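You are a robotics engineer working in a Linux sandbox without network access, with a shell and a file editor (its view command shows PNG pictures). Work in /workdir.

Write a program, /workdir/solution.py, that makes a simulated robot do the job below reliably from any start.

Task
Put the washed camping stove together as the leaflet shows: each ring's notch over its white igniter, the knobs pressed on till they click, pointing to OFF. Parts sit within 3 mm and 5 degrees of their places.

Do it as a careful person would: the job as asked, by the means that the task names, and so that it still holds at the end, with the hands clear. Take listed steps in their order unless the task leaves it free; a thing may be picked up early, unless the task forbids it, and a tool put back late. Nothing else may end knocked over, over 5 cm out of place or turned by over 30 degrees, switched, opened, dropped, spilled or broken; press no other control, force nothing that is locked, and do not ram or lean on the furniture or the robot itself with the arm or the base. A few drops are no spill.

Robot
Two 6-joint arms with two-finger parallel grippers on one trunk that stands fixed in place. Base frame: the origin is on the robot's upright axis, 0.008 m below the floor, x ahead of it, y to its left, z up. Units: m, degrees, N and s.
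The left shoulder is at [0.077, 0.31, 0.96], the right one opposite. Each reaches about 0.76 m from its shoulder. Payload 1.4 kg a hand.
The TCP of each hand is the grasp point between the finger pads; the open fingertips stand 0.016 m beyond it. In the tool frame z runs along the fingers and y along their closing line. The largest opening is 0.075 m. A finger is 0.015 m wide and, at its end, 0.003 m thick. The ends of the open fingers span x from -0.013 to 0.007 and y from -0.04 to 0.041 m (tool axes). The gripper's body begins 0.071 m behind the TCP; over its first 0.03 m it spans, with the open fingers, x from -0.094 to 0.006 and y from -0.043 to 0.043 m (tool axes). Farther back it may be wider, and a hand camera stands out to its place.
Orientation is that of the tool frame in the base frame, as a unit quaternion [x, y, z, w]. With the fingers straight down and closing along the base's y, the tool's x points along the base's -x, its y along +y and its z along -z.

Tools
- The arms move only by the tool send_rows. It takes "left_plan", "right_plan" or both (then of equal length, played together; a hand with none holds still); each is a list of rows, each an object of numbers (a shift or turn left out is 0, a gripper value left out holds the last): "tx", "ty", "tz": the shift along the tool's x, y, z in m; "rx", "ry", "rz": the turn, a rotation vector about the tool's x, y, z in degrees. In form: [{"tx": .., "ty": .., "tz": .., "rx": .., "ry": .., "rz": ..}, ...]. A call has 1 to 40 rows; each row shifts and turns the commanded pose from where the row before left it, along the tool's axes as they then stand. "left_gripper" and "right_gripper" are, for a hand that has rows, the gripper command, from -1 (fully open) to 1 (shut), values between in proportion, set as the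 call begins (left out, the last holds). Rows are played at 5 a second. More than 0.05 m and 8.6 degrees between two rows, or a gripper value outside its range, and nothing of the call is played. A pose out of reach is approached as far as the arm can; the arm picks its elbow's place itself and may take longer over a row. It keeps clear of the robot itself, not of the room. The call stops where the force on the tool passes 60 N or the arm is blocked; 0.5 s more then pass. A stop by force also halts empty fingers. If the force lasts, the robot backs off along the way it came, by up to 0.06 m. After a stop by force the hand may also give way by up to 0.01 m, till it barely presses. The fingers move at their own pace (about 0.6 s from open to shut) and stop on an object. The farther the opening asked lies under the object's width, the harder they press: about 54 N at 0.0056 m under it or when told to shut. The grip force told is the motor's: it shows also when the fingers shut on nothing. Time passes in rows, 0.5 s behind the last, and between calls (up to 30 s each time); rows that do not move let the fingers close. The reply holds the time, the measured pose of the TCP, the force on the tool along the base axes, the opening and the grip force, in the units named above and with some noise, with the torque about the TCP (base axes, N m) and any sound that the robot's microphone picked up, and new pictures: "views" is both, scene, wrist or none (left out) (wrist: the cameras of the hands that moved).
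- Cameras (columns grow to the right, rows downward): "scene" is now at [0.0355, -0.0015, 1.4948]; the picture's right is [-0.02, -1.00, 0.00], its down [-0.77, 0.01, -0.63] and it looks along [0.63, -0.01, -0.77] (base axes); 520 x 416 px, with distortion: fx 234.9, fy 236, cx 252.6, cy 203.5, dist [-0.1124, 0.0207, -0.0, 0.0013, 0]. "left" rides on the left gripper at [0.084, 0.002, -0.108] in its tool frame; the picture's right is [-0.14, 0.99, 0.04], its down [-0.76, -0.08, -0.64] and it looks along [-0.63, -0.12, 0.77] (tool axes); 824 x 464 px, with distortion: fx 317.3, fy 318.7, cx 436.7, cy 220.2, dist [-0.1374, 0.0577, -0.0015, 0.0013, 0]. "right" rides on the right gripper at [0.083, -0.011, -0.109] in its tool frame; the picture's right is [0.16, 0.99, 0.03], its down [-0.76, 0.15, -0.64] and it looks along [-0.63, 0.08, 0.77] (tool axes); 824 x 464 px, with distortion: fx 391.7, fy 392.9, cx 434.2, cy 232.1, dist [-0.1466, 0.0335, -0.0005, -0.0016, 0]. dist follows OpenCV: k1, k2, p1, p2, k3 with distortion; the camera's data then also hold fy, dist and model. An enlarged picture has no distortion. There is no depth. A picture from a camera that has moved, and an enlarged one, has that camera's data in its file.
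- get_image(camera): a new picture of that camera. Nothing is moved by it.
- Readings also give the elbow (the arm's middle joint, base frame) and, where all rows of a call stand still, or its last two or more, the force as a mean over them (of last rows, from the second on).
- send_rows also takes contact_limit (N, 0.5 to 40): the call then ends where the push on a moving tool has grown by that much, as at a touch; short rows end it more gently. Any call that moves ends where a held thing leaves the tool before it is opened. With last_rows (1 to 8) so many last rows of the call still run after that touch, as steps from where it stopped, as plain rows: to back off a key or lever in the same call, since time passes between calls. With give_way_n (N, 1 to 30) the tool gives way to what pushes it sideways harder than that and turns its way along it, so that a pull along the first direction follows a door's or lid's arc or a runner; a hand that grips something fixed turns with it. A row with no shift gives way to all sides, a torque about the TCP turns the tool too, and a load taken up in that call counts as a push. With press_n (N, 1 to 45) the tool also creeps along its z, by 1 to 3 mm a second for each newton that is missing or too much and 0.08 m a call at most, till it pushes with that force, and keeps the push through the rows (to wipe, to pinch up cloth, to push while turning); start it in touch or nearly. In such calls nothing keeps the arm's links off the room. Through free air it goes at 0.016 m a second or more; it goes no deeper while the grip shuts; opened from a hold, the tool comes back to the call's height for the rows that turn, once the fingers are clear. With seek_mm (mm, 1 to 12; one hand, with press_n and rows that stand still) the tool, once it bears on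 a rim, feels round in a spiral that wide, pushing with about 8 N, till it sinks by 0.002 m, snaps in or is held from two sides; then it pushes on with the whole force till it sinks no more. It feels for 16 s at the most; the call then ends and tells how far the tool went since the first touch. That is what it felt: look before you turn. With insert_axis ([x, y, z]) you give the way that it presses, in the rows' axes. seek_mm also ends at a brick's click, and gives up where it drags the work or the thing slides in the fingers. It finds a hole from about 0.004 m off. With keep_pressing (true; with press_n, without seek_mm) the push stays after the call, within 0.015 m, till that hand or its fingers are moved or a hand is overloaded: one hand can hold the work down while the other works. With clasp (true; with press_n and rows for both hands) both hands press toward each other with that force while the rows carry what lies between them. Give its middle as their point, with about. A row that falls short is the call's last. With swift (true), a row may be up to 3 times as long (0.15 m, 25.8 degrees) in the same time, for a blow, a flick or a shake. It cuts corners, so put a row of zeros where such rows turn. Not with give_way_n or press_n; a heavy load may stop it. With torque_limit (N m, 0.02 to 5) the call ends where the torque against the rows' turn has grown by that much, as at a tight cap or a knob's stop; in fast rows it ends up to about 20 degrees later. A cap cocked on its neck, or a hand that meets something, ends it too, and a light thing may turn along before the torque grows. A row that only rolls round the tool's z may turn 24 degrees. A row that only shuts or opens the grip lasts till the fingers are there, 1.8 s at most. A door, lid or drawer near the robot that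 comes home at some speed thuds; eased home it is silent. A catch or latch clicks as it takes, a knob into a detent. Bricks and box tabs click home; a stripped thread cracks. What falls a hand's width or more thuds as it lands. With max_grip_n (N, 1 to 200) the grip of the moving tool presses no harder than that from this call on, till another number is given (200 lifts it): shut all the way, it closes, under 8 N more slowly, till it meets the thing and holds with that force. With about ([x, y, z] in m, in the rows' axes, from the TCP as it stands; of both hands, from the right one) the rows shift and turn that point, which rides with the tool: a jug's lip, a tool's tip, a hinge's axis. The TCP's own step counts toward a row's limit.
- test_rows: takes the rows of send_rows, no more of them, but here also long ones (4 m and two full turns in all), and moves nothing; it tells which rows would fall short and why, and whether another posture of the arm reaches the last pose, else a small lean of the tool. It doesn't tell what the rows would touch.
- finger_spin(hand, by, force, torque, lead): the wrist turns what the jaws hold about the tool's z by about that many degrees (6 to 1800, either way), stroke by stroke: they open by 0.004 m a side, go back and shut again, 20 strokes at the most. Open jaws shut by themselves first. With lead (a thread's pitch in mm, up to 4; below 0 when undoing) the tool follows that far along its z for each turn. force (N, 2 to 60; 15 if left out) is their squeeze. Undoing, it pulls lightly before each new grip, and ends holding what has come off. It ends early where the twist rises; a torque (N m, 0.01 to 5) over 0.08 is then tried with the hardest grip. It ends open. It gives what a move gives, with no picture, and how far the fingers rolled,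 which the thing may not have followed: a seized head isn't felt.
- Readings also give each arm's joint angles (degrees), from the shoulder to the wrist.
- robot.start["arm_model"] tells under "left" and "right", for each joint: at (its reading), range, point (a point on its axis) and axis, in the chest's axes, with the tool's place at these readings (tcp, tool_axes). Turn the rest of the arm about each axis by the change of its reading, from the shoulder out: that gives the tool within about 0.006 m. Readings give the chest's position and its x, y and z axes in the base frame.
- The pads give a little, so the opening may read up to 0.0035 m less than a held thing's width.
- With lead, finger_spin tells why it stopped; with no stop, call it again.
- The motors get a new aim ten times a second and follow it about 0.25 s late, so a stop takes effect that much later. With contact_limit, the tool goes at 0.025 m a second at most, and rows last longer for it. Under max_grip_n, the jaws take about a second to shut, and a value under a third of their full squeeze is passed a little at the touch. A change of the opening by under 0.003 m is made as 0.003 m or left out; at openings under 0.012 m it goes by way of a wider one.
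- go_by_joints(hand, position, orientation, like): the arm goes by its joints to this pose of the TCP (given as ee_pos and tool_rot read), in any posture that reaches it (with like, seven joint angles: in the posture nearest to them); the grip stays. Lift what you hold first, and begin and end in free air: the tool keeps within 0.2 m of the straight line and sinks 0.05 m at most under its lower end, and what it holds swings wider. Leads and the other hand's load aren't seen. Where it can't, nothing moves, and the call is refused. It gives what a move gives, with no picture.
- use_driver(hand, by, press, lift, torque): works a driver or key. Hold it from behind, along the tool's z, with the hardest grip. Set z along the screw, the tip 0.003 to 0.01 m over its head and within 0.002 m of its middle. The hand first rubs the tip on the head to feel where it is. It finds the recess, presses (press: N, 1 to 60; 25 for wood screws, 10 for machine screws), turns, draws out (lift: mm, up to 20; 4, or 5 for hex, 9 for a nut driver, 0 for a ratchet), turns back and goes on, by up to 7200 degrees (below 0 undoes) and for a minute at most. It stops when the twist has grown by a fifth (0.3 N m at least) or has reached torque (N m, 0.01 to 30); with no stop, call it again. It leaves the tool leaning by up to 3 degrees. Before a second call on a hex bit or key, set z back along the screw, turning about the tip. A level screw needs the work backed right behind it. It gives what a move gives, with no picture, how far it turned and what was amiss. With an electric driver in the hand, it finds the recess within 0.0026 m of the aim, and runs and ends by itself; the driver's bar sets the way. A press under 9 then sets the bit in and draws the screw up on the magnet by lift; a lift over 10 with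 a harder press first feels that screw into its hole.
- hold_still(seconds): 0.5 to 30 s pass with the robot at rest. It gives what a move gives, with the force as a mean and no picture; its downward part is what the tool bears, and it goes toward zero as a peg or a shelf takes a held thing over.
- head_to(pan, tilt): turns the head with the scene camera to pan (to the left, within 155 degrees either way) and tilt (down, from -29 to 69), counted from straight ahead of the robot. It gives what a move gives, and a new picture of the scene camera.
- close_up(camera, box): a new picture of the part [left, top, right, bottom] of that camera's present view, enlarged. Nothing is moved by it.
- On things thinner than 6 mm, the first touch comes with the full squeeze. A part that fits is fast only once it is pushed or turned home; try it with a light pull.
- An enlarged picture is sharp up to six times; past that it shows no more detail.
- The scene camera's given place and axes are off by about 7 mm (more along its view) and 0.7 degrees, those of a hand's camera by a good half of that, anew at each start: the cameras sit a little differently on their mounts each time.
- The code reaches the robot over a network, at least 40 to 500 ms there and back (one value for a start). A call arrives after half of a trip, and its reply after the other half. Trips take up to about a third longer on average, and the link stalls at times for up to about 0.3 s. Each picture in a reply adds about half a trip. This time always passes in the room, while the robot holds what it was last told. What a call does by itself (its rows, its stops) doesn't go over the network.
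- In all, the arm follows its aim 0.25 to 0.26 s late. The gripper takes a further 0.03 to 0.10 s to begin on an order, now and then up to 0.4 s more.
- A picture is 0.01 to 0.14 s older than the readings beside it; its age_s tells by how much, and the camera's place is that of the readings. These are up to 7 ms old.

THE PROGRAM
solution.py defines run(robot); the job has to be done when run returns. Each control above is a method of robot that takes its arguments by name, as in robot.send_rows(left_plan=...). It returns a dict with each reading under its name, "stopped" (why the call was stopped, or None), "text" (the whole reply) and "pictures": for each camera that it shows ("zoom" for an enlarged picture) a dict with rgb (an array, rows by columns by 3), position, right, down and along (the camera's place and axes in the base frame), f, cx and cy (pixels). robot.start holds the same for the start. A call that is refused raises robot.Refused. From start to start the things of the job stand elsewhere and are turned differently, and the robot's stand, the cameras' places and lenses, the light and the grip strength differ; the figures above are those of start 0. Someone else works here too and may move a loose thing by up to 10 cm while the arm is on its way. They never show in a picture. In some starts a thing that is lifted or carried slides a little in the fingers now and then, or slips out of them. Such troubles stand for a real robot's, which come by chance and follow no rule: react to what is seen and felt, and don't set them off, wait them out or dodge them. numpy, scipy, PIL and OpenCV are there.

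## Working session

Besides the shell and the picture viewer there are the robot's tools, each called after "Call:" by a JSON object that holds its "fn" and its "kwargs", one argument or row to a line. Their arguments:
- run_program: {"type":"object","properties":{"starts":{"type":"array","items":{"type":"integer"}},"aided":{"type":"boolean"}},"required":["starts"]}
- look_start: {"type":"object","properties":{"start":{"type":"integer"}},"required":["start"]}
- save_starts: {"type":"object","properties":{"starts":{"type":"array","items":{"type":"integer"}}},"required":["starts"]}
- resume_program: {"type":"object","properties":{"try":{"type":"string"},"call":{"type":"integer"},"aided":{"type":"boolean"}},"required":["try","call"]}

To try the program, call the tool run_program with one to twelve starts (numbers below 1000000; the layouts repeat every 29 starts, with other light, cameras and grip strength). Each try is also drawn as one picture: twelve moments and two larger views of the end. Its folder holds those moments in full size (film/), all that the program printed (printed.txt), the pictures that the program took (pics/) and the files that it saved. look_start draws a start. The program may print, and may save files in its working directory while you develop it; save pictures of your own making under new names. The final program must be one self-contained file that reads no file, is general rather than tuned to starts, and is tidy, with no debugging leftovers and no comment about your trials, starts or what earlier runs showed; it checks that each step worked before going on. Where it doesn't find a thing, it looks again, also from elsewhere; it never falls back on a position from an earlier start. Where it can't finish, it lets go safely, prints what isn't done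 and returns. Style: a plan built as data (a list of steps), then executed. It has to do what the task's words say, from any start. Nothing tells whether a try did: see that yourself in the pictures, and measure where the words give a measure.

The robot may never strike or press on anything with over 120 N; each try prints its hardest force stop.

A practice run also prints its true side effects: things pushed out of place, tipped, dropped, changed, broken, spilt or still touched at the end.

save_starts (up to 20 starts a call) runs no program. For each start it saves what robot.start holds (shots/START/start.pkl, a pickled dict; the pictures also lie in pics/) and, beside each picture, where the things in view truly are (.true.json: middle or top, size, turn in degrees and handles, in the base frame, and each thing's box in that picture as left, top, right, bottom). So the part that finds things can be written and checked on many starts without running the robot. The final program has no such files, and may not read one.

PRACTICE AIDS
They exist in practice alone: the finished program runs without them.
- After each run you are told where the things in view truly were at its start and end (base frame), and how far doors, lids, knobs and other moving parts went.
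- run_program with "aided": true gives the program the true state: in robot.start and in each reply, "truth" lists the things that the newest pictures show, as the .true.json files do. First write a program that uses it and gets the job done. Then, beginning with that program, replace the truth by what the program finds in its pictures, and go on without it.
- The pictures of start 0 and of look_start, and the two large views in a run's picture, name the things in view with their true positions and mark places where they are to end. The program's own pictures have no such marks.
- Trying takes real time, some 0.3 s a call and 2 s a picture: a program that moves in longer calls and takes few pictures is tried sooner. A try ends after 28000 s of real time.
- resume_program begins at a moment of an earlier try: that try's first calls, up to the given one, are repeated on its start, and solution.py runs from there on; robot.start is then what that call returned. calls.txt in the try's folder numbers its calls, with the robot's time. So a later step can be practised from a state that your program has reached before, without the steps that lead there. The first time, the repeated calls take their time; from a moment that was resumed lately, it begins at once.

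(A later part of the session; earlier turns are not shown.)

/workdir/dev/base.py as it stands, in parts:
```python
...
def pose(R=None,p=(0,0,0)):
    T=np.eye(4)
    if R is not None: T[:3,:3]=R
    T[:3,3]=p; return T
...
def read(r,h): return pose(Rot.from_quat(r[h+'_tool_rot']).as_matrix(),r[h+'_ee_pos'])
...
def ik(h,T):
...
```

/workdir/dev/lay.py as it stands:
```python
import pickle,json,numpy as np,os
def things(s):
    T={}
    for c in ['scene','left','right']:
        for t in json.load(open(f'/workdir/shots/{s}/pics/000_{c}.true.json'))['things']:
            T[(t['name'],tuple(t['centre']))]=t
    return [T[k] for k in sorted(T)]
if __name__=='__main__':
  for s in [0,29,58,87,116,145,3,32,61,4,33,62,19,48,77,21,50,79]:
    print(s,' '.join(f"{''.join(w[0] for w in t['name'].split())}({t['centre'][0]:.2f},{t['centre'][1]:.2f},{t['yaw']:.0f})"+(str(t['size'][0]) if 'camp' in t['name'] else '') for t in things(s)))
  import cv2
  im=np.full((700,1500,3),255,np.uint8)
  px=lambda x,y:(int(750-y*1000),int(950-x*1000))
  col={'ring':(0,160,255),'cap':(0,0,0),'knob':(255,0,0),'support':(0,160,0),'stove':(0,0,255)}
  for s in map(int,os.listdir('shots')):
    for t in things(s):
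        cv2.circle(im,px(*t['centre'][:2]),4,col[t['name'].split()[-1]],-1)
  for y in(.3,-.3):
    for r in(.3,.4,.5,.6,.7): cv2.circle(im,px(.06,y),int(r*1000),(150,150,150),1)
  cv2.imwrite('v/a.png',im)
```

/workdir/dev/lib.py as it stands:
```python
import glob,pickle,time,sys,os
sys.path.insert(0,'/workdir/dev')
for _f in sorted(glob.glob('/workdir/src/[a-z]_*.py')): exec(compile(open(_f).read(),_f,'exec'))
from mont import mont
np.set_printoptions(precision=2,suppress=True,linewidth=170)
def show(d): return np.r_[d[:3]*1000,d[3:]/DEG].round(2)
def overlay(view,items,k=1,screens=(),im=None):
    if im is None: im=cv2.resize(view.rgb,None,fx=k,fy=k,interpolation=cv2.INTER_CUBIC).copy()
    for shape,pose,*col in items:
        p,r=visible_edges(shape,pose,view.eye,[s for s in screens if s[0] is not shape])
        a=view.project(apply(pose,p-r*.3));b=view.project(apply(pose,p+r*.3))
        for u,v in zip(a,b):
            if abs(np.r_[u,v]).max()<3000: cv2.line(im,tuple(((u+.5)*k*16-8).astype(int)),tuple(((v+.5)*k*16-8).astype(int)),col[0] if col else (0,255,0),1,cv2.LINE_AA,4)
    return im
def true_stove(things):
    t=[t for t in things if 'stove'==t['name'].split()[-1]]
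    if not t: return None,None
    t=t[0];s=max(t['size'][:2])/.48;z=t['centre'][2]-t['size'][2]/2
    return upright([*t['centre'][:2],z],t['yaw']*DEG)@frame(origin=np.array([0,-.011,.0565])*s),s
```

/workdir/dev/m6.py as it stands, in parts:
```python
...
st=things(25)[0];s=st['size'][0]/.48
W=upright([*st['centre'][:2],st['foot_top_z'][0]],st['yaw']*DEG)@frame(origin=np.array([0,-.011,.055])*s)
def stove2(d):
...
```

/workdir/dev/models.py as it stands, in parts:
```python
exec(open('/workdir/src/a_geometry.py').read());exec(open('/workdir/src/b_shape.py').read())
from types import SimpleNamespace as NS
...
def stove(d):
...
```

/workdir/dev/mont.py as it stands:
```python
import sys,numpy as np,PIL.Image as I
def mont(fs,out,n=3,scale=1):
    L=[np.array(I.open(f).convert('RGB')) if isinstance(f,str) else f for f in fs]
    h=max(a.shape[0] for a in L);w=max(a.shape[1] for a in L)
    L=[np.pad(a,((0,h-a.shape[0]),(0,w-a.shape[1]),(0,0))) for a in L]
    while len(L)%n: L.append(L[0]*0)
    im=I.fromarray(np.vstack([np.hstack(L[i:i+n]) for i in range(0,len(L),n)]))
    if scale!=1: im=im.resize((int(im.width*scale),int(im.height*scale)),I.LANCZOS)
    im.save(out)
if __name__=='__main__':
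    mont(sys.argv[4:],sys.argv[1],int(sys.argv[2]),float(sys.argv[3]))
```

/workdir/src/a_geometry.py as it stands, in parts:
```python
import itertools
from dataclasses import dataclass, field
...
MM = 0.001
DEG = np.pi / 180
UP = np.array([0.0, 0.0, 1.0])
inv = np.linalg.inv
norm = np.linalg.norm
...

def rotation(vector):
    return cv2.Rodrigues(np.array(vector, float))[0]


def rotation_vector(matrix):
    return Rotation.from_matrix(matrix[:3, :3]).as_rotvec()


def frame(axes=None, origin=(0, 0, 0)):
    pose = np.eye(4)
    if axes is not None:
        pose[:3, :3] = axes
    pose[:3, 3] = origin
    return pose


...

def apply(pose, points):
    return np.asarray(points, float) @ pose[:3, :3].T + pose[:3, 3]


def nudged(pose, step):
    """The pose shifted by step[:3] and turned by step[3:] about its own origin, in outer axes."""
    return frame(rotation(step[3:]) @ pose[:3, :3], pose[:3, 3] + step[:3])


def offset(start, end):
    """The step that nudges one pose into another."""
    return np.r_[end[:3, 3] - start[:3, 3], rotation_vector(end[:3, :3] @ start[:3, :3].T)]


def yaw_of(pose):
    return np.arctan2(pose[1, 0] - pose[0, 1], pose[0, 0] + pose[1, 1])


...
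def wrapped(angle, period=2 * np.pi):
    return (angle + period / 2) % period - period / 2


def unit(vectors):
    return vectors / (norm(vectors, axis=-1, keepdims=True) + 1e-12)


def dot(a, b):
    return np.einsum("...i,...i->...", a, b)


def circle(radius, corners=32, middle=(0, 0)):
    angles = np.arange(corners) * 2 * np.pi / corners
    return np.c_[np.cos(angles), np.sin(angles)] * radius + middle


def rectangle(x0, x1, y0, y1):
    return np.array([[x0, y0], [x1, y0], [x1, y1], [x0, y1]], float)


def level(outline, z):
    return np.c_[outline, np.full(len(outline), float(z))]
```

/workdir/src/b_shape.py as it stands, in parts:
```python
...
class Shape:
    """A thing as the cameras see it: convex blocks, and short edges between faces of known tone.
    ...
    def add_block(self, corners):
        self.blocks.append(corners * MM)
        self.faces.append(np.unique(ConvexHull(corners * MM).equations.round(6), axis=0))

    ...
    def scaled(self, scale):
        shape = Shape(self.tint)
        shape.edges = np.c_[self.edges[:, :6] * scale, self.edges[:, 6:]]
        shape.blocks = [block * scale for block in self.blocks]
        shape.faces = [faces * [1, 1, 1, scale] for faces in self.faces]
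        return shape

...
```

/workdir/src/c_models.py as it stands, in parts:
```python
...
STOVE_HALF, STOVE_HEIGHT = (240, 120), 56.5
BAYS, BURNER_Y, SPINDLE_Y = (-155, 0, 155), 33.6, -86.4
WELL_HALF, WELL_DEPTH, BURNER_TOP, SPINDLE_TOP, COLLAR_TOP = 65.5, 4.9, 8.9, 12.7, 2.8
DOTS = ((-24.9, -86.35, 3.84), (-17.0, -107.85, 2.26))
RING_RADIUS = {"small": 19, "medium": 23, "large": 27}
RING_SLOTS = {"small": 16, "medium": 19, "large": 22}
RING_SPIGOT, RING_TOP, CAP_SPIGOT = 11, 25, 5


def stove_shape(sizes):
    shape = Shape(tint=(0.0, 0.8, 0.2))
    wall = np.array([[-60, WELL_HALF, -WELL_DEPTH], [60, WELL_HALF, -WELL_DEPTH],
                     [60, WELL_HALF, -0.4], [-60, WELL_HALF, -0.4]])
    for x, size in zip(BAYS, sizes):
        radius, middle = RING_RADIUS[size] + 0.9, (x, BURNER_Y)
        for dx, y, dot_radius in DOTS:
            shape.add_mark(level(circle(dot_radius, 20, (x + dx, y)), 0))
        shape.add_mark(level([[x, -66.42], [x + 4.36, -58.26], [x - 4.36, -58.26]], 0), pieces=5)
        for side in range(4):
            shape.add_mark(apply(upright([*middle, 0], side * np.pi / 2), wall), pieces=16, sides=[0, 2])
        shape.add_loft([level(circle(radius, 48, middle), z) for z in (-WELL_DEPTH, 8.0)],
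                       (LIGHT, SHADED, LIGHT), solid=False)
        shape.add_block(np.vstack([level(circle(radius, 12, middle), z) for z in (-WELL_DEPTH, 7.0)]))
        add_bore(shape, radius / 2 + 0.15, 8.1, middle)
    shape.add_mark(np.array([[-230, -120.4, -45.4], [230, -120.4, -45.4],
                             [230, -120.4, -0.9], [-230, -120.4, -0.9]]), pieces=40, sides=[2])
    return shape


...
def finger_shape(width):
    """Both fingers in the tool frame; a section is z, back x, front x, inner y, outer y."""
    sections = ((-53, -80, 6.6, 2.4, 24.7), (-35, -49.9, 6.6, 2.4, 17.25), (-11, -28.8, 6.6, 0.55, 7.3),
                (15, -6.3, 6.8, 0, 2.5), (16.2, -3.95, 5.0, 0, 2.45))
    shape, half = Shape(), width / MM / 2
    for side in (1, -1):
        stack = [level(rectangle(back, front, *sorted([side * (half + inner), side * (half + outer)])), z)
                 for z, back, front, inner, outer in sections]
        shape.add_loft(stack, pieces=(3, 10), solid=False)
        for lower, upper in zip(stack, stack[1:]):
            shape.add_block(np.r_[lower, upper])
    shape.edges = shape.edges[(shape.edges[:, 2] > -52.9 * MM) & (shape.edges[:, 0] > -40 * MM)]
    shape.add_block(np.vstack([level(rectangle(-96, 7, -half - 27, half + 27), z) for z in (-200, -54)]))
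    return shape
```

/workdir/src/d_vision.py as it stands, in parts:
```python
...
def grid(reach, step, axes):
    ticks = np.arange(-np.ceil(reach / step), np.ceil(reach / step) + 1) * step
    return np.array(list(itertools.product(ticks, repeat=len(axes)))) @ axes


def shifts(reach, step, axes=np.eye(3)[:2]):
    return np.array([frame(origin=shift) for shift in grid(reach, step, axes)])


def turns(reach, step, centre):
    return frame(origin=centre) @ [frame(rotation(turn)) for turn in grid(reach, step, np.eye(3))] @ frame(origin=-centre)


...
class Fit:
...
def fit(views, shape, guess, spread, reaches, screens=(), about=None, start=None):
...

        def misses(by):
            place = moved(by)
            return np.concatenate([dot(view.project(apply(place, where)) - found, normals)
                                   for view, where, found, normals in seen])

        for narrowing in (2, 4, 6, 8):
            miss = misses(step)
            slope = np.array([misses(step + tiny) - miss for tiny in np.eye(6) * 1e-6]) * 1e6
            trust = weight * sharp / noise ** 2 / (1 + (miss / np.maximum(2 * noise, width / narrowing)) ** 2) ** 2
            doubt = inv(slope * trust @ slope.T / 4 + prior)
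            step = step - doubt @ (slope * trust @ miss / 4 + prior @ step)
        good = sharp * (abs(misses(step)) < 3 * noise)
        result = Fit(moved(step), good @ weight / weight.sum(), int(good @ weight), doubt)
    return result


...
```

View /workdir/v/a.png

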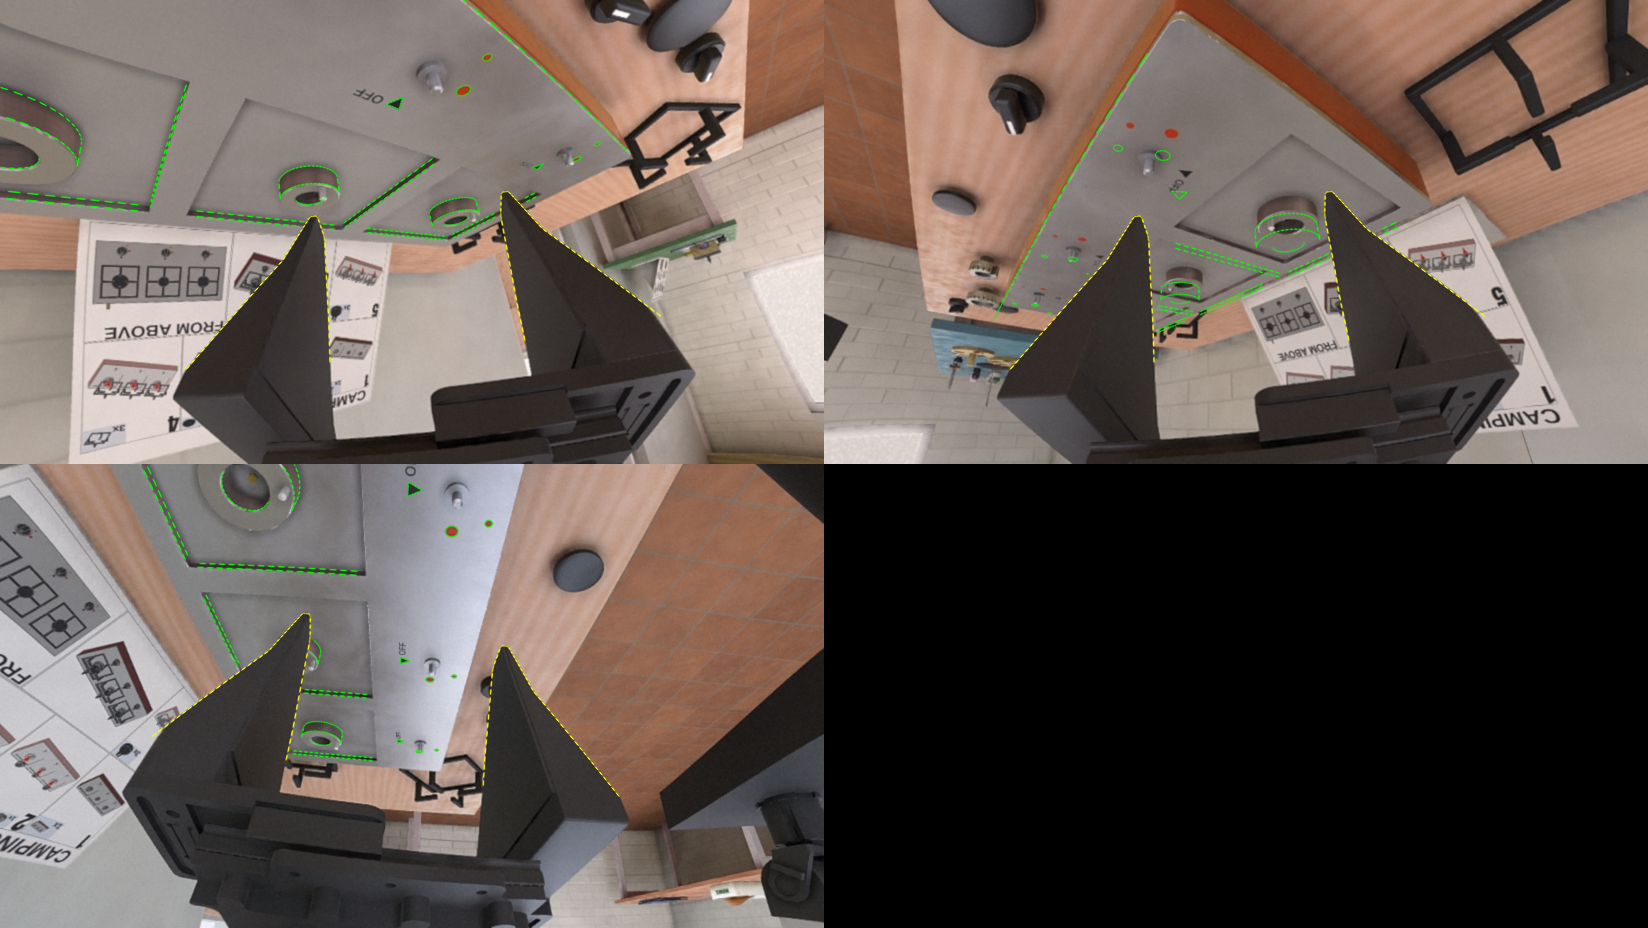

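```bash
cd /workdir && cat > src/e_kinematics.py <<'EOF'
# ---------------------------------------------------------------- kinematics

SIDES = {"left": 1, "right": -1}
SHOULDER, SHOULDER_OUT = np.array([0.06, 0.3, 0.96]), 0.02
UPPER_ARM, FOREARM, FOREARM_BEND, WRIST_LINK = 0.264, np.hypot(0.245, 0.06), np.arctan2(0.06, 0.245), 0.074
WRIST = np.array([-0.044, 0.0, -0.1663])
JOINT_LIMITS = np.array([[-110, -80, 34, -86, -82, -113], [110, 110, 160, 86, 82, 113]]) * DEG
BACKLASH = 0.11 * DEG


def tool_pose(origin, yaw, lean):
    """Fingers pointing down, swung by lean toward the heading yaw, with a level closing line."""
    return upright(origin, yaw) @ frame(rotation((0, np.pi - lean, 0)))


class Posture:
    """An arm's joint angles, axes and pivots for any array of tool poses."""

    def __init__(self, side, poses):
        self.poses = poses
        shoulder = SHOULDER * [1, side, 1]
        wrist = poses[..., :3, 3] + poses[..., :3, :3] @ WRIST
        out = unit((wrist - shoulder) * [1, 1, 0])
        across, fingers = np.cross(UP, out), poses[..., :3, 2]
        link = unit(fingers - dot(fingers, across)[..., None] * across)
        root, end = shoulder + SHOULDER_OUT * out, wrist - WRIST_LINK * link
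        span = end - root
        bend = np.arccos(np.clip((dot(span, span) - UPPER_ARM ** 2 - FOREARM ** 2) / (2 * UPPER_ARM * FOREARM), -1, 1))
        lift = (np.arctan2(dot(span, out), span[..., 2])
                - np.arctan2(FOREARM * np.sin(bend), UPPER_ARM + FOREARM * np.cos(bend)))
        elbow = root + UPPER_ARM * (np.sin(lift)[..., None] * out + np.cos(lift)[..., None] * UP)
        self.angles = np.stack([
            np.arctan2(out[..., 1], out[..., 0]), lift, bend + FOREARM_BEND,
            wrapped(np.arctan2(dot(link, out), link[..., 2]) - lift - bend - FOREARM_BEND),
            np.arcsin(dot(fingers, across)),
            np.arctan2(dot(poses[..., :3, 0], across), dot(poses[..., :3, 1], across))], -1)
        self.axes = np.stack([UP + 0 * out, across, across, across, np.cross(link, across), fingers], -2)
        self.pivots = np.stack([shoulder + 0 * out, root, elbow, end, wrist, wrist], -2)
        self.leeway = np.minimum(self.angles - JOINT_LIMITS[0], JOINT_LIMITS[1] - self.angles).min(-1)

    def error_terms(self):
        """How each unknown of a Calibration shifts and turns the tool: one row of six for each."""
        tcp, axes = self.poses[..., None, :3, 3], self.poses[..., :3, :3].swapaxes(-1, -2)
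        eye = np.broadcast_to(np.eye(3), axes.shape)
        joints = np.concatenate([np.cross(self.axes, tcp - self.pivots), self.axes], -1)
        weight = self.pivots[..., 5:, :] + 0.06 * axes[..., 2:, :]
        sag = -joints * np.cross(self.axes, weight - self.pivots)[..., 2:]
        base = np.block([[eye, 0 * eye], [np.cross(eye, tcp - self.pivots[..., :1, :]), eye]])
        tool = np.block([[axes, 0 * eye], [0 * eye, axes]])
        return np.concatenate([joints, base[..., :3, :], joints, sag, base, tool], -2)


class Calibration:
    """A Kalman filter for how far an arm's tool truly lies from its reading.

    Its unknowns are passing errors (joints, position) that fade as the arm moves on, and lasting
    ones: joint offsets, sag under gravity, and the mountings of the arm and of the tool.
    """

    PASSING = 9
    SPREAD = np.r_[[0.0007] * 6, [0.0004] * 3, [0.007] * 3, [0.04] * 3, [0.025] * 3, [0.08] * 3,
                   [0.012] * 3, [0.018] * 3, [0.001] * 3, [0.002] * 3]

    def __init__(self, side):
        self.side = side
        self.errors = np.zeros(len(self.SPREAD))
        self.doubt = np.diag(self.SPREAD ** 2)

    def correction(self, poses, play=0.0):
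        terms = Posture(self.side, poses).error_terms()
        return self.errors @ terms + play * terms[..., 0, :]

    def true_pose(self, reading, play=0.0):
        return nudged(reading, self.correction(reading, play))

    def reading_for(self, poses):
        readings = poses
        for _ in range(3):
            readings = nudged(poses, -self.correction(readings))
        return readings

    def fade(self, distance):
        keep = np.where(np.arange(len(self.errors)) < self.PASSING, np.exp(-distance / 0.15), 1)
        self.errors = self.errors * keep
        self.doubt = self.doubt * np.outer(keep, keep) + np.diag((1 - keep ** 2) * self.SPREAD ** 2)

    def learn(self, reading, play, seen, noise):
        """Take in one measured tool pose; returns how unlikely it was."""
        terms = Posture(self.side, reading).error_terms()
        miss = offset(reading, seen) - self.correction(reading, play)
        scatter = terms.T @ self.doubt @ terms + noise
        gain = self.doubt @ terms @ inv(scatter)
        self.errors = self.errors + gain @ miss
        self.doubt = self.doubt - gain @ scatter @ gain.T
        return miss @ inv(scatter) @ miss
EOF
python - <<'EOF'
s=open('/workdir/src/a_geometry.py').read()
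a=s.index('def rotation(');b=s.index('def rotation_vector')
s=s[:a]+'''def rotation(vectors):
    vectors = np.array(vectors, float)
    return Rotation.from_rotvec(vectors.reshape(-1, 3)).as_matrix().reshape(*vectors.shape, 3)


'''+s[b:]
a=s.index('def frame(');b=s.index('def apply')
s=s[:a]+'''def frame(axes=np.eye(3), origin=(0, 0, 0)):
    poses = np.tile(np.eye(4), (*np.broadcast_shapes(np.shape(axes)[:-2], np.shape(origin)[:-1]), 1, 1))
    poses[..., :3, :3], poses[..., :3, 3] = axes, origin
    return poses


def upright(origin, yaw=0.0):
    return frame(rotation(np.multiply.outer(yaw, UP)), origin)


def raised(poses, height):
    return frame(origin=np.multiply.outer(height, UP)) @ poses


'''+s[b:]
s=s.replace('''def apply(pose, points):
    return np.asarray(points, float) @ pose[:3, :3].T + pose[:3, 3]
''','''def apply(poses, points):
    origins = poses[..., None, :3, 3] if poses.ndim > 2 else poses[:3, 3]
    return np.asarray(points, float) @ poses[..., :3, :3].swapaxes(-1, -2) + origins
''')
s=s.replace('''def nudged(pose, step):
    """The pose shifted by step[:3] and turned by step[3:] about its own origin, in outer axes."""
    return frame(rotation(step[3:]) @ pose[:3, :3], pose[:3, 3] + step[:3])''','''def nudged(poses, steps):
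    """Each pose shifted by its step[:3] and turned by step[3:] about its own origin, in outer axes."""
    return frame(rotation(steps[..., 3:]) @ poses[..., :3, :3], poses[..., :3, 3] + steps[..., :3])''')
open('/workdir/src/a_geometry.py','w').write(s)
s=open('/workdir/src/d_vision.py').read()
s=s.replace("    return np.array([frame(origin=shift) for shift in grid(reach, step, axes)])","    return frame(origin=grid(reach, step, axes))")
s=s.replace("    return frame(origin=centre) @ [frame(rotation(turn)) for turn in grid(reach, step, np.eye(3))] @ frame(origin=-centre)","    return frame(rotation(grid(reach, step, np.eye(3))), centre) @ frame(origin=-centre)")
s=s.replace("slope = np.array([misses(step + tiny) - miss for tiny in np.eye(6) * 1e-6]) * 1e6","slope = (misses(step + np.eye(6) * 1e-6) - miss) * 1e6").replace("for view, where, found, normals in seen])","for view, where, found, normals in seen], -1)")
open('/workdir/src/d_vision.py','w').write(s)
EOF
cat > dev/c5.py <<'EOF'
from lib import *
from base import ik
D=pickle.load(open('/workdir/v/cal.pkl','rb'))
for (st,h),L in D.items():
    play=0;q0=0
    for d in L:
        q=Posture(SIDES[h],d['T']).angles;assert norm(q-ik(h,d['T']))<1e-6
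        play=np.clip(play-(q[0]-q0),-BACKLASH,BACKLASH);q0=q[0];d['play']=play;d['q3']=q[2]/DEG,Posture(SIDES[h],d['Tt']).angles[2]/DEG
for st in('0','6','9','11'):
  for n in(3,5,12):
    r=[]
    for e in(-.01,0,.01):
        t=0
        for h in SIDES:
            c=Calibration(SIDES[h])
            for d in [d for d in D[st,h] if d['tag']=='cal' and d['f'].share>.8 and min(d['q3'])>35][:n]:
                T=d['Tt'].copy();T[:3,3]+=e*((T@d['M'])[:3,3]-d['W'][:3,3]);c.fade(.3);t+=c.learn(d['T'],d['play'],T,d['f'].doubt*2)
        r.append(t)
    a,b,c=np.polyfit([-1,0,1],r,2);print(st,n,'scale err %%: %.2f +- %.2f chi %.0f'%(-b/2/a,a**-.5,c-b*b/4/a))
for (st,h),L in D.items():
    L=[d for d in L if d['tag']=='cal' and d['f'].share>.8];c=Calibration(SIDES[h])
    for d in L:
        if min(d['q3'])>50: c.fade(.3);c.learn(d['T'],d['play'],d['Tt'],d['f'].doubt*2)
    c.fade(1)
    for d in L:
        if min(d['q3'])<=50: print(st,h,np.round(d['q3']),round(Posture(SIDES[h],c.true_pose(d['T'])).angles[2]/DEG),show(offset(c.true_pose(d['T'],d['play']),d['Tt'])))
EOF
cd dev && python c5.py
```

```text
0 3 scale err %: -0.30 +- 0.38 chi 33
0 5 scale err %: 0.02 +- 0.25 chi 47
0 12 scale err %: 0.08 +- 0.18 chi 72
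6 3 scale err %: 0.28 +- 0.32 chi 23
6 5 scale err %: 0.26 +- 0.24 chi 31
6 12 scale err %: 0.22 +- 0.16 chi 87
9 3 scale err %: -0.32 +- 0.24 chi 22
9 5 scale err %: -0.21 +- 0.20 chi 44
9 12 scale err %: -0.09 +- 0.13 chi 84
11 3 scale err %: -0.14 +- 0.37 chi 23
11 5 scale err %: 0.04 +- 0.19 chi 49
11 12 scale err %: 0.09 +- 0.13 chi 160
0 left [34. 39.] 40 [ 0.31 -0.69  0.5  -0.13 -0.03  0.11]
0 left [44. 48.] 48 [ 0.47  0.18 -0.62  0.09  0.03  0.07]
0 left [33. 40.] 39 [-0.28  0.18  1.03 -0.03 -0.03 -0.04]
0 right [44. 40.] 39 [-0.61  0.38 -0.08  0.05  0.07  0.18]
0 right [52. 48.] 48 [-0.61  0.56 -0.16  0.03  0.03  0.19]
0 right [39. 35.] 34 [-1.79  0.98 -0.08 -0.01  0.07  0.29]
6 left [27. 23.] 14 [-13.97  -2.94  -0.81   0.09   0.51  -0.57]
6 right [49. 42.] 41 [-0.85 -0.27 -0.03  0.04 -0.01 -0.02]
6 right [32. 24.] 14 [-6.43  0.77 -0.08 -0.01  0.19  0.31]
6 right [47. 39.] 39 [-1.51  0.73 -0.18 -0.03  0.06  0.23]
9 left [41. 40.] 39 [-0.91 -0.71 -0.38  0.01  0.06 -0.1 ]
9 left [32. 30.] 28 [-0.78  0.05 -0.52 -0.03  0.06 -0.11]
9 right [37. 30.] 27 [-2.15  0.01 -0.94 -0.03  0.05  0.25]
9 right [39. 31.] 27 [-1.92 -2.42 -1.75 -0.02  0.25 -0.28]
9 right [53. 49.] 48 [ 0.74 -1.55 -0.24 -0.03 -0.03 -0.23]
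11 left [36. 39.] 38 [-0.8   0.92  0.21  0.03  0.04  0.11]
11 left [47. 50.] 50 [ 0.1   0.54 -0.1   0.02  0.01  0.06]
11 left [33. 37.] 36 [ 0.02 -0.05 -0.06 -0.05 -0.06  0.04]
11 left [39. 43.] 43 [-0.8   0.56 -0.12 -0.    0.05  0.02]
11 left [39. 43.] 43 [ 0.55  1.63 -0.41 -0.    0.08 -0.03]
11 right [37. 45.] 44 [-0.47 -0.01 -0.84  0.06  0.05  0.04]
```

```bash
cd /workdir && cat > src/f_world.py <<'EOF'
# ---------------------------------------------------------------- what is known of the table

KINDS = ("ring", "cap", "support", "knob")
HEIGHT = {"ring": RING_TOP, "cap": 11, "support": 44.2, "knob": 25}
SYMMETRY = {"ring": 1, "cap": 24, "support": 4, "knob": 1}
SEAT_LEVEL = {"ring": BURNER_TOP - RING_SPIGOT, "cap": BURNER_TOP - RING_SPIGOT + RING_TOP - CAP_SPIGOT,
              "support": -WELL_DEPTH, "knob": COLLAR_TOP}


@dataclass(eq=False)
class Part:
    kind: str
    size: str = ""
    pose: np.ndarray = None
    bay: int = None          # where on the stove it sits; None while it is loose

    def __str__(self):
        return f"{self.size} {self.kind}".strip()

    @property
    def radius(self):
        return {"support": 64.5, "knob": 18}.get(self.kind) or RING_RADIUS[self.size] + 2 * (self.kind == "cap")

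    @property
    def outline(self):
        rim = circle(self.radius, 32)
        return rim * self.radius / abs(rim).max(1, keepdims=True) if self.kind == "support" else rim[::2]


@functools.lru_cache(maxsize=None)
def shape_of(kind, size, scale):
    maker = {"stove": stove_shape, "ring": ring_shape, "cap": cap_shape, "support": support_shape, "knob": knob_shape}
    return (maker[kind](size) if size else maker[kind]()).scaled(scale)


@dataclass
class World:
    stove: np.ndarray
    scale: float
    sizes: tuple             # of the burners, from left to right
    parts: list = field(default_factory=list)

    @property
    def mm(self):
        """The length of one nominal millimetre."""
        return self.scale * MM

    @property
    def table(self):
        return self.stove[2, 3] - STOVE_HEIGHT * self.mm

    def shape(self, part=None):
        return shape_of(part.kind, part.size, self.scale) if part else shape_of("stove", self.sizes, self.scale)

    def on_stove(self, *point):
        return self.stove @ frame(origin=np.array(point) * self.mm)

    def seat(self, kind, bay):
        return self.on_stove(BAYS[bay], SPINDLE_Y if kind == "knob" else BURNER_Y, SEAT_LEVEL[kind])

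    def screens(self, thing=None):
        """All that can hide a part, or the stove."""
        others = [(self.shape(part), part.pose) for part in self.parts if part is not thing]
        return others + [(self.shape(), self.stove)] * (thing is not None)

    def obstacles(self, moving):
        """Upright boxes with round corners: pose of the top, half sizes without the rounding, its radius."""
        boxes = [(self.stove, STOVE_HALF, 0), (self.on_stove(0, STOVE_HALF[1] + 110, 220), (260, 100), 0)]
        for x, size in zip(BAYS, self.sizes):
            boxes += [(self.on_stove(x, BURNER_Y, BURNER_TOP), (0, 0), RING_RADIUS[size] + 1),
                      (self.on_stove(x, BURNER_Y, IGNITER_TOP), (0, 0), RING_RADIUS[size] - 2),
                      (self.on_stove(x, SPINDLE_Y, SPINDLE_TOP), (0, 0), 4)]
        for part in self.parts:
            if part is not moving:
                square = part.radius * (part.kind == "support")
                top = np.r_[level(part.outline, 0), level(part.outline, HEIGHT[part.kind])] * self.mm
                top = apply(part.pose, top)
                boxes.append((upright([*top.mean(0)[:2], top[:, 2].max()], yaw_of(part.pose)),
                              (square, square), part.radius - square))
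        return boxes

    def gaps(self, points, moving=None):
        """How far each point is from the table and from all on it but the moving part."""
        gaps = points[..., 2] - self.table
        for top, half, radius in self.obstacles(moving):
            local = apply(inv(top), points)
            aside = norm(np.maximum(abs(local[..., :2]) - np.multiply(half, self.mm), 0), axis=-1)
            gaps = np.minimum(gaps, np.maximum(aside - radius * self.mm - 3 * MM, local[..., 2]))
        return gaps
EOF
cat > src/g_planning.py <<'EOF'
# ---------------------------------------------------------------- planning

LEANS = np.array([-10, 0, 10, 20, 27, 34, 40, 45, 50, 55]) * DEG
HOVER = 30 * MM          # a held part waits this far over the place where it is to stand
FINGER_PLAY = 14 * MM    # the fingers open this much wider than what they take


@dataclass
class Grip:
    pose: np.ndarray         # of the tool, in the part's frame
    width: float
    cost: float


def grips_for(part, mm):
    """Every way to pinch an upright part."""
    headings = np.arange(24) * 15
    # headings, distance short of the part's axis, height of the fingertips, width, cost
    styles = {"ring": [(headings[abs(wrapped(headings, 180)) >= 30], 0, RING_SPIGOT + 3, 2 * part.radius, 0)],
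              "cap": [(headings, 0, 2, 2 * part.radius, 0)],
              "knob": [((90, 270), 0, 14.5, 11.4, 0), (headings, 0, 2.5, 2 * part.radius, 1.5)],
              "support": [((0, 90, 180, 270), short, 31, 7.5, cost) for short, cost in ((41, 0), (50, 0.4), (59, 0.8))]}
    grips = []
    for (turns, short, height, width, cost), lean in itertools.product(styles[part.kind], LEANS):
        lowest = np.array([6.8 if lean >= 0 else -5.0, 0, 15.7]) * MM
        behind = 6 * MM * (np.cos(2 * lean) if lean >= 0 else -1)
        pose = tool_pose((-short * mm - behind, 0, height * mm), 0, lean) @ frame(origin=-lowest)
        grips += [Grip(upright((0, 0, 0), turn * DEG) @ pose, width * mm, cost + ((lean - 10 * DEG) / (30 * DEG)) ** 2)
                  for turn in turns]
    return grips


@functools.lru_cache(maxsize=None)
def hand_balls(opening):
    """Middles and radii of balls that stand for the fingers, the gripper's body and the camera."""
    sections, balls = np.array(FINGER_SECTIONS), []
    for z in (15.7, 7, -2, -11, -23, -35, -53):
        _, back, front, inner, outer = (np.interp(z, sections[:, 0], column) for column in sections.T)
        balls += [(x, side * (opening / MM / 2 + y), z, (15.7 - z) / 12)
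                  for x, y in ((back, outer), (front, inner), (front, outer)) for side in (1, -1)]
    balls += [(x, y, z, 20) for x in (-80, -8) for y in (-48, -16, 16, 48) for z in (-72, -110)]
    balls += [(45, 0, -125, 18), (90, 0, -117, 27)]
    balls = np.array(balls) * MM
    return balls[:, :3], balls[:, 3]


def hand_gaps(world, poses, opening, moving=None):
    middles, radii = hand_balls(round(opening, 3))
    return (world.gaps(apply(poses, middles), moving) - radii).min(-1)


def grip_costs(world, arm, part, grips, places):
    """For the part at each place and each grip, how awkward that is for the arm; inf if it can't be done."""
    poses = places[:, None] @ np.array([grip.pose for grip in grips])
    widths = np.array([grip.width for grip in grips])
    costs = np.full(poses.shape[:2], np.inf)
    hopeful = Posture(arm.side, poses).leeway > 0
    for width in set(widths):
        chosen = hopeful & (widths == width)
        if chosen.any():
            tools = poses[chosen]
            leeway = np.minimum(arm.leeway(tools), arm.leeway(raised(tools, HOVER)))
            gap, gap_above = (hand_gaps(world, raised(tools, lift), width + FINGER_PLAY, part) for lift in (0, 10 * MM))
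            awkward = np.exp(-abs(leeway) / (6 * DEG)) + 2 * np.exp(-abs(gap_above) / (4 * MM))
            costs[chosen] = np.where((leeway > 0) & (gap > 0), awkward, np.inf)
    return costs + [grip.cost for grip in grips]


def resting_places(world, part):
    """Free places on the table, amid the other things, where the part can be put down and taken anew."""
    things = [apply(other.pose, level(other.outline * world.mm, 0)) for other in world.parts]
    hull = ConvexHull(np.vstack([world.extent] + things)[:, :2]).equations
    spots = apply(world.on_stove(0, 0, -STOVE_HEIGHT), grid(0.6, 0.02, np.eye(3)[:2]))
    reach = norm(part.outline, axis=1).max() * world.mm
    spots = spots[(spots[:, :2] @ hull[:, :2].T + hull[:, 2]).max(1) < -reach]
    rim = level(np.r_[circle(reach + 12 * MM, 24), circle(reach / 2, 8)], 5 * MM)
    spots = spots[world.gaps(spots[:, None] + rim, part).min(1) > 0]
    room = (world.gaps(spots[:, None] + rim * [1.6, 1.6, 1], part) > 0).mean(1)
    chosen = []
    for spot in spots[np.argsort(norm(spots - [0.35, 0, world.table], axis=1) - room)]:
        if len(chosen) < 14 and all(norm(spot - other) > 0.07 for other in chosen):
            chosen.append(spot)
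    yaws = np.arange(0, 360 / SYMMETRY[part.kind], 30) * DEG
    return np.array([upright(spot, yaw) for spot in chosen for yaw in yaws]).reshape(-1, 4, 4)


@dataclass
class Leg:
    """One carry: the arm takes the part, seen as at `source`, by this grip and stands it at `goal`."""
    arm: object
    grip: Grip
    source: np.ndarray
    goal: np.ndarray
    last: bool


def next_leg(world, arms, part, seat):
    """The first carry on the easiest way to the seat, with stops to change hands or grips where needed."""
    count = SYMMETRY[part.kind]
    alike = upright((0, 0, 0), np.arange(count) * 2 * np.pi / count)
    grips = [grip for grip in grips_for(part, world.mm) if count == 1 or grip.pose[1, 1] > 0.999]
    for stops in (np.zeros((0, 4, 4)), resting_places(world, part)):
        places = np.r_[[part.pose], stops, [seat]][:, None] @ alike
        costs = np.concatenate([grip_costs(world, arm, part, grips, places.reshape(-1, 4, 4)) for arm in arms], 1)
        costs = costs.reshape(len(places), count, -1)
        easiest = costs.min(1)
        legs = np.array([(row + easiest).min(1) for row in easiest]) + 4
        onward = np.r_[np.full(len(places) - 1, np.inf), 0]
        for _ in range(3):
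            onward = np.minimum(onward, (legs + onward).min(1))
        stop = 1 + (legs[0] + onward)[1:].argmin()
        if np.isfinite(legs[0, stop] + onward[stop]):
            choice = (easiest[0] + easiest[stop]).argmin()
            source, goal = (places[i, costs[i, :, choice].argmin()] for i in (0, stop))
            return Leg(arms[choice // len(grips)], grips[choice % len(grips)], source, goal, stop == len(places) - 1)
    return None
EOF
python - <<'EOF'
s=open('/workdir/src/a_geometry.py').read().replace("import itertools","import functools\nimport itertools");open('/workdir/src/a_geometry.py','w').write(s)
s=open('/workdir/src/c_models.py').read()
s=s.replace("WELL_HALF, WELL_DEPTH, BURNER_TOP, SPINDLE_TOP, COLLAR_TOP = 65.5, 4.9, 8.9, 12.7, 2.8","WELL_HALF, WELL_DEPTH = 65.5, 4.9\nBURNER_TOP, IGNITER_TOP, SPINDLE_TOP, COLLAR_TOP = 8.9, 18, 12.7, 2.8")
s=s.replace('''RING_SPIGOT, RING_TOP, CAP_SPIGOT = 11, 25, 5
''','''RING_SPIGOT, RING_TOP, CAP_SPIGOT = 11, 25, 5
# Cuts through a finger, in the tool frame: z, back x, front x, inner y, outer y.
FINGER_SECTIONS = ((-53, -80, 6.6, 2.4, 24.7), (-35, -49.9, 6.6, 2.4, 17.25), (-11, -28.8, 6.6, 0.55, 7.3),
                   (15, -6.3, 6.8, 0, 2.5), (16.2, -3.95, 5.0, 0, 2.45))
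''')
a=s.index('    """Both fingers in');b=s.index('    shape, half = Shape()')
s=s[:a]+'    """Both fingers and the body behind them, in the tool frame."""\n'+s[b:].replace('in sections]','in FINGER_SECTIONS]')
s=s.replace('''pieces=40, sides=[2])
''','''pieces=40, sides=[2])
    shape.add_block(np.vstack([level(rectangle(-240, 240, -119, 120), z) for z in (-STOVE_HEIGHT, -WELL_DEPTH - 0.5)]))
''')
open('/workdir/src/c_models.py','w').write(s)
s=open('/workdir/src/f_world.py').read()
s=s.replace("    parts: list = field(default_factory=list)\n","    parts: list = field(default_factory=list)\n    extent: np.ndarray = None    # points that are known to lie over the table\n")
open('/workdir/src/f_world.py','w').write(s)
EOF
cat > dev/p1.py <<'EOF'
from lib import *
import lay
class A:
    def __init__(s,n): s.name=n;s.side=SIDES[n]
    def leeway(s,P): return Posture(s.side,P).leeway
def true_parts(things):
    return [Part(t['name'].split()[-1],t['name'].split()[0] if 'burner' in t['name'] else '',upright([*t['centre'][:2],t['foot_top_z'][0]],t['yaw']*DEG)) for t in things if t['name'].split()[-1] in KINDS]
def world_of(st):
    for k in range(6):
        if os.path.exists(f'/workdir/shots/{st+29*k}'):
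            T=lay.things(st+29*k);W,s=true_stove(T)
            if W is not None: break
    else: return
    w=World(W,s,('medium','small','large'),true_parts(T))
    w.extent=np.vstack([apply(W,level(rectangle(-240,240,-120,120)*w.mm,0))]+[apply(p.pose,level(p.outline*w.mm,0)) for p in w.parts]);return w
if __name__=='__main__':
  arms=[A('left'),A('right')]
  for st in range(29):
    w=world_of(st);t=time.time();o=[]
    if w is None: print(st,'no stove');continue
    for kind in KINDS:
        free=[0,1,2]
        for p in sorted([p for p in w.parts if p.kind==kind],key=lambda p:p.pose[0,3]):
            bay=w.sizes.index(p.size) if p.size else min(free,key=lambda b:norm(w.seat(kind,b)[:3,3]-p.pose[:3,3]));free.remove(bay);r=kind[0]+str(bay)+':'
            for i in range(4):
                g=next_leg(w,arms,p,w.seat(kind,bay))
                if g is None:
                    G=grips_for(p,w.mm);r+='FAIL'+''.join(n for n,P in(('src',p.pose),('dst',w.seat(kind,bay))) if not any(np.isfinite(grip_costs(w,a,p,G,P[None])).any() for a in arms));break
                r+=g.arm.name[0].upper()+str(round(np.arccos(-g.grip.pose[2,2])/DEG))+('b' if kind=='knob' and g.grip.width<.02 else '');p.pose=g.goal
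                if g.last:break
            p.pose=w.seat(kind,bay);o.append(r)
    print(st,' '.join(o),round(time.time()-t))
EOF
cd dev && OMP_NUM_THREADS=1 python p1.py
```

```text
0 r2:R10R40 r0:L45 r1:R10L45 c1:R10L45 c0:L45 c2:R40 s0:L34 s2:R40 s1:FAILsrc k2:R20b k1:L27 k0:L34 4
1 r0:R10L40 r2:R27 r1:L45 c1:R40 c0:L40 c2:R27 s0:L34 s2:R27 s1:L55 k1:R10bL27b k0:L20b k2:R10b 6
2 r0:R10L27 r1:L34 r2:R10L40 c0:L27 c2:L40 c1:R10L27 s0:L20 s1:L45 s2:R45 k2:L20b k0:L10b k1:R34bL10b 7
3 no stove
4 no stove
5 r1:L27 r2:R10L45 r0:R20L20 c0:L20 c1:L27 c2:L45 s0:L20 s1:L50 s2:R50 k0:L20b k2:L27b k1:L10b 3
6 r2:R34 r1:R20L40 r0:R10L34 c1:L40 c0:R10L40 c2:L10R34 s0:L27 s2:R45 s1:L55 k2:R10 k0:L10b k1:L20b 5
7 r1:L27 r2:R45 r0:L40 c2:R45 c0:L20 c1:L27 s0:L10 s1:L27 s2:R40 k2:R20b k1:L27b k0:R10bL10b 4
8 r0:R10L20 r2:R27 r1:L27 c1:L27 c2:R27 c0:L20 s0:L10 s2:R20 s1:L34 k1:L10b k2:L27b k0:R45 3
9 r1:L27 r2:R10R40 r0:R20L20 c1:L27 c2:R40 c0:L20 s0:L10 s1:L20 s2:R34 k0:L10b k2:R20b k1:R34 4
10 r2:L27 r1:L20 r0:L27 c2:L27 c0:L20 c1:L20 s0:L10 s1:L27 s2:FAILsrc k1:L10b k2:R27bL10b k0:R40L10b 6
11 r0:L45 r1:R34 r2:L10R20 c2:R20 c0:L34 c1:R34 s0:L27 s2:R20 s1:L45 k1:R10b k2:R10 k0:R40 2
12 r0:L27 r1:R10L34 r2:R34 c1:L34 c2:R27 c0:L27 s0:L20 s2:R20 s1:L40 k0:L10b k2:R10 k1:L20b 2
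13 r0:R10L34 r2:R27 r1:L40 c1:L40 c0:L34 c2:R40 s0:L27 s2:R27 s1:L50 k2:R10b k1:L20b k0:R10bL10b 6
14 r0:L10 r2:R10R40 r1:R27L20 c1:L20 c0:L10 c2:R40 s0:L10 s1:L40 s2:R34 k0:L10b k1:L10b k2:R20 3
15 r0:R10L34 r2:L40 r1:R50 c1:L27 c2:R34 c0:L27 s0:L20 s2:R27 s1:L40 k2:R10b k1:L10b k0:L20b 2
16 r1:L10L20 r0:L27 r2:R10R27 c0:L0 c1:L20 c2:R27 s0:L10 s1:L10 s2:R40 k1:L10b k2:R10b k0:R45 4
17 r1:L10L27 r2:R45 r0:R20L20 c2:L45 c0:L20 c1:R10L27 s0:L20 s1:L34 s2:FAILsrc k1:L10b k2:R27b k0:R10bL10b 7
18 r1:L10L27 r2:R34 r0:R10L20 c0:L20 c1:L27 c2:R34 s0:L10 s2:R27 s1:L34 k2:R10b k0:L0b k1:R27b 5
19 r2:R40 r0:L27 r1:R45 c0:L27 c2:R34 c1:R45 s0:L20 s2:R27 s1:L40 k1:L10b k2:R10b k0:L10 1
20 r0:R10L27 r1:R10R34 r2:R20 c0:L34 c2:R20 c1:R34 s0:L20 s2:R20 s1:L45 k0:L10b k2:R20b k1:L27b 4
21 no stove
22 r2:R40 r1:R50 r0:R10L20 c2:R40 c1:L27 c0:L40 s0:L10 s2:R34 s1:L40 k0:L10b k1:L10b k2:R20b 2
23 r0:R50 r1:R27 r2:R20 c1:R27 c2:R20 c0:L34 s0:L27 s2:R50 s1:L40L45 k2:R10b k0:L10b k1:L27b 1
24 r2:R27 r1:R45 r0:R10L34 c0:L34 c2:R27 c1:L34 s0:L20 s2:R20 s1:L34 k0:L10b k1:L10b k2:FAILsrc 6
25 r0:L20 r1:L10 r2:R10L27 c1:L10 c2:L27 c0:L20 s0:L10 s1:L40 s2:R34 k0:L10 k2:L10 k1:R20bL10b 6
26 r0:L10L27 r1:R10L34 r2:R10L45 c1:L34 c2:L45 c0:R20L27 s0:L20 s1:L50 s2:R50 k0:L10b k1:L10b k2:R20bL27b 7
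27 r1:R27 r2:R20 r0:R10L34 c0:L34 c2:R34 c1:FAILsrc s0:L20 s2:R27 s1:L40 k1:L20b k2:R20 k0:L10 3
28 r0:L20 r1:R40 r2:R27 c0:L20 c1:L27 c2:R27 s0:L10 s1:L34 s2:R20 k1:L10b k2:R10b k0:L10b 1
```

```bash
cd /workdir && cat > dev/p2.py <<'EOF'
from p1 import *
ims=[]
for st in(0,10,17,24,27,1):
    w=world_of(st);im=np.full((560,900,3),255,np.uint8);px=lambda P:np.c_[450-P[:,1]*600,560-P[:,0]*600].astype(np.int32)
    cv2.polylines(im,[px(apply(w.stove,level(rectangle(-240,240,-120,120)*w.mm,0)))],True,(255,0,0))
    for p in w.parts:
        cv2.polylines(im,[px(apply(p.pose,level(p.outline*w.mm,0)))],True,(0,0,0));cv2.putText(im,p.size[:1]+p.kind[0],tuple(px(p.pose[None,:3,3])[0]-[7,-3]),0,.4,(0,0,255))
        if p.kind=='support':print(st,p.pose[:2,3],round(yaw_of(p.pose)/DEG%90),round(norm(abs(p.pose[:2,3])-[.06,.3]),3))
    for y in(.3,-.3):
        for r in(.01,.5,.6,.7):cv2.polylines(im,[px(circle(r,90,(.06,y)))],True,(180,180,180))
    cv2.putText(im,str(st),(10,30),0,1,(0,0,0));ims.append(im)
mont(ims,'/workdir/v/a.png',2,.9)
EOF
cd dev && python p2.py
```

```text
0 [0.61 0.56] 62 0.604
0 [ 0.7  -0.33] 31 0.637
0 [0.74 0.46] 49 0.703
10 [0.33 0.62] 56 0.416
10 [0.54 0.63] 3 0.586
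10 [ 0.74 -0.06] 62 0.724
17 [0.4  0.51] 51 0.398
17 [0.69 0.5 ] 15 0.66
17 [ 0.76 -0.16] 59 0.715
24 [0.5 0.5] 88 0.483
24 [ 0.65 -0.39] 66 0.592
24 [0.7  0.39] 83 0.647
27 [0.52 0.48] 89 0.495
27 [ 0.64 -0.47] 84 0.602
27 [0.69 0.31] 52 0.629
1 [0.6  0.34] 17 0.538
1 [ 0.68 -0.41] 82 0.627
1 [0.8  0.28] 4 0.738
```

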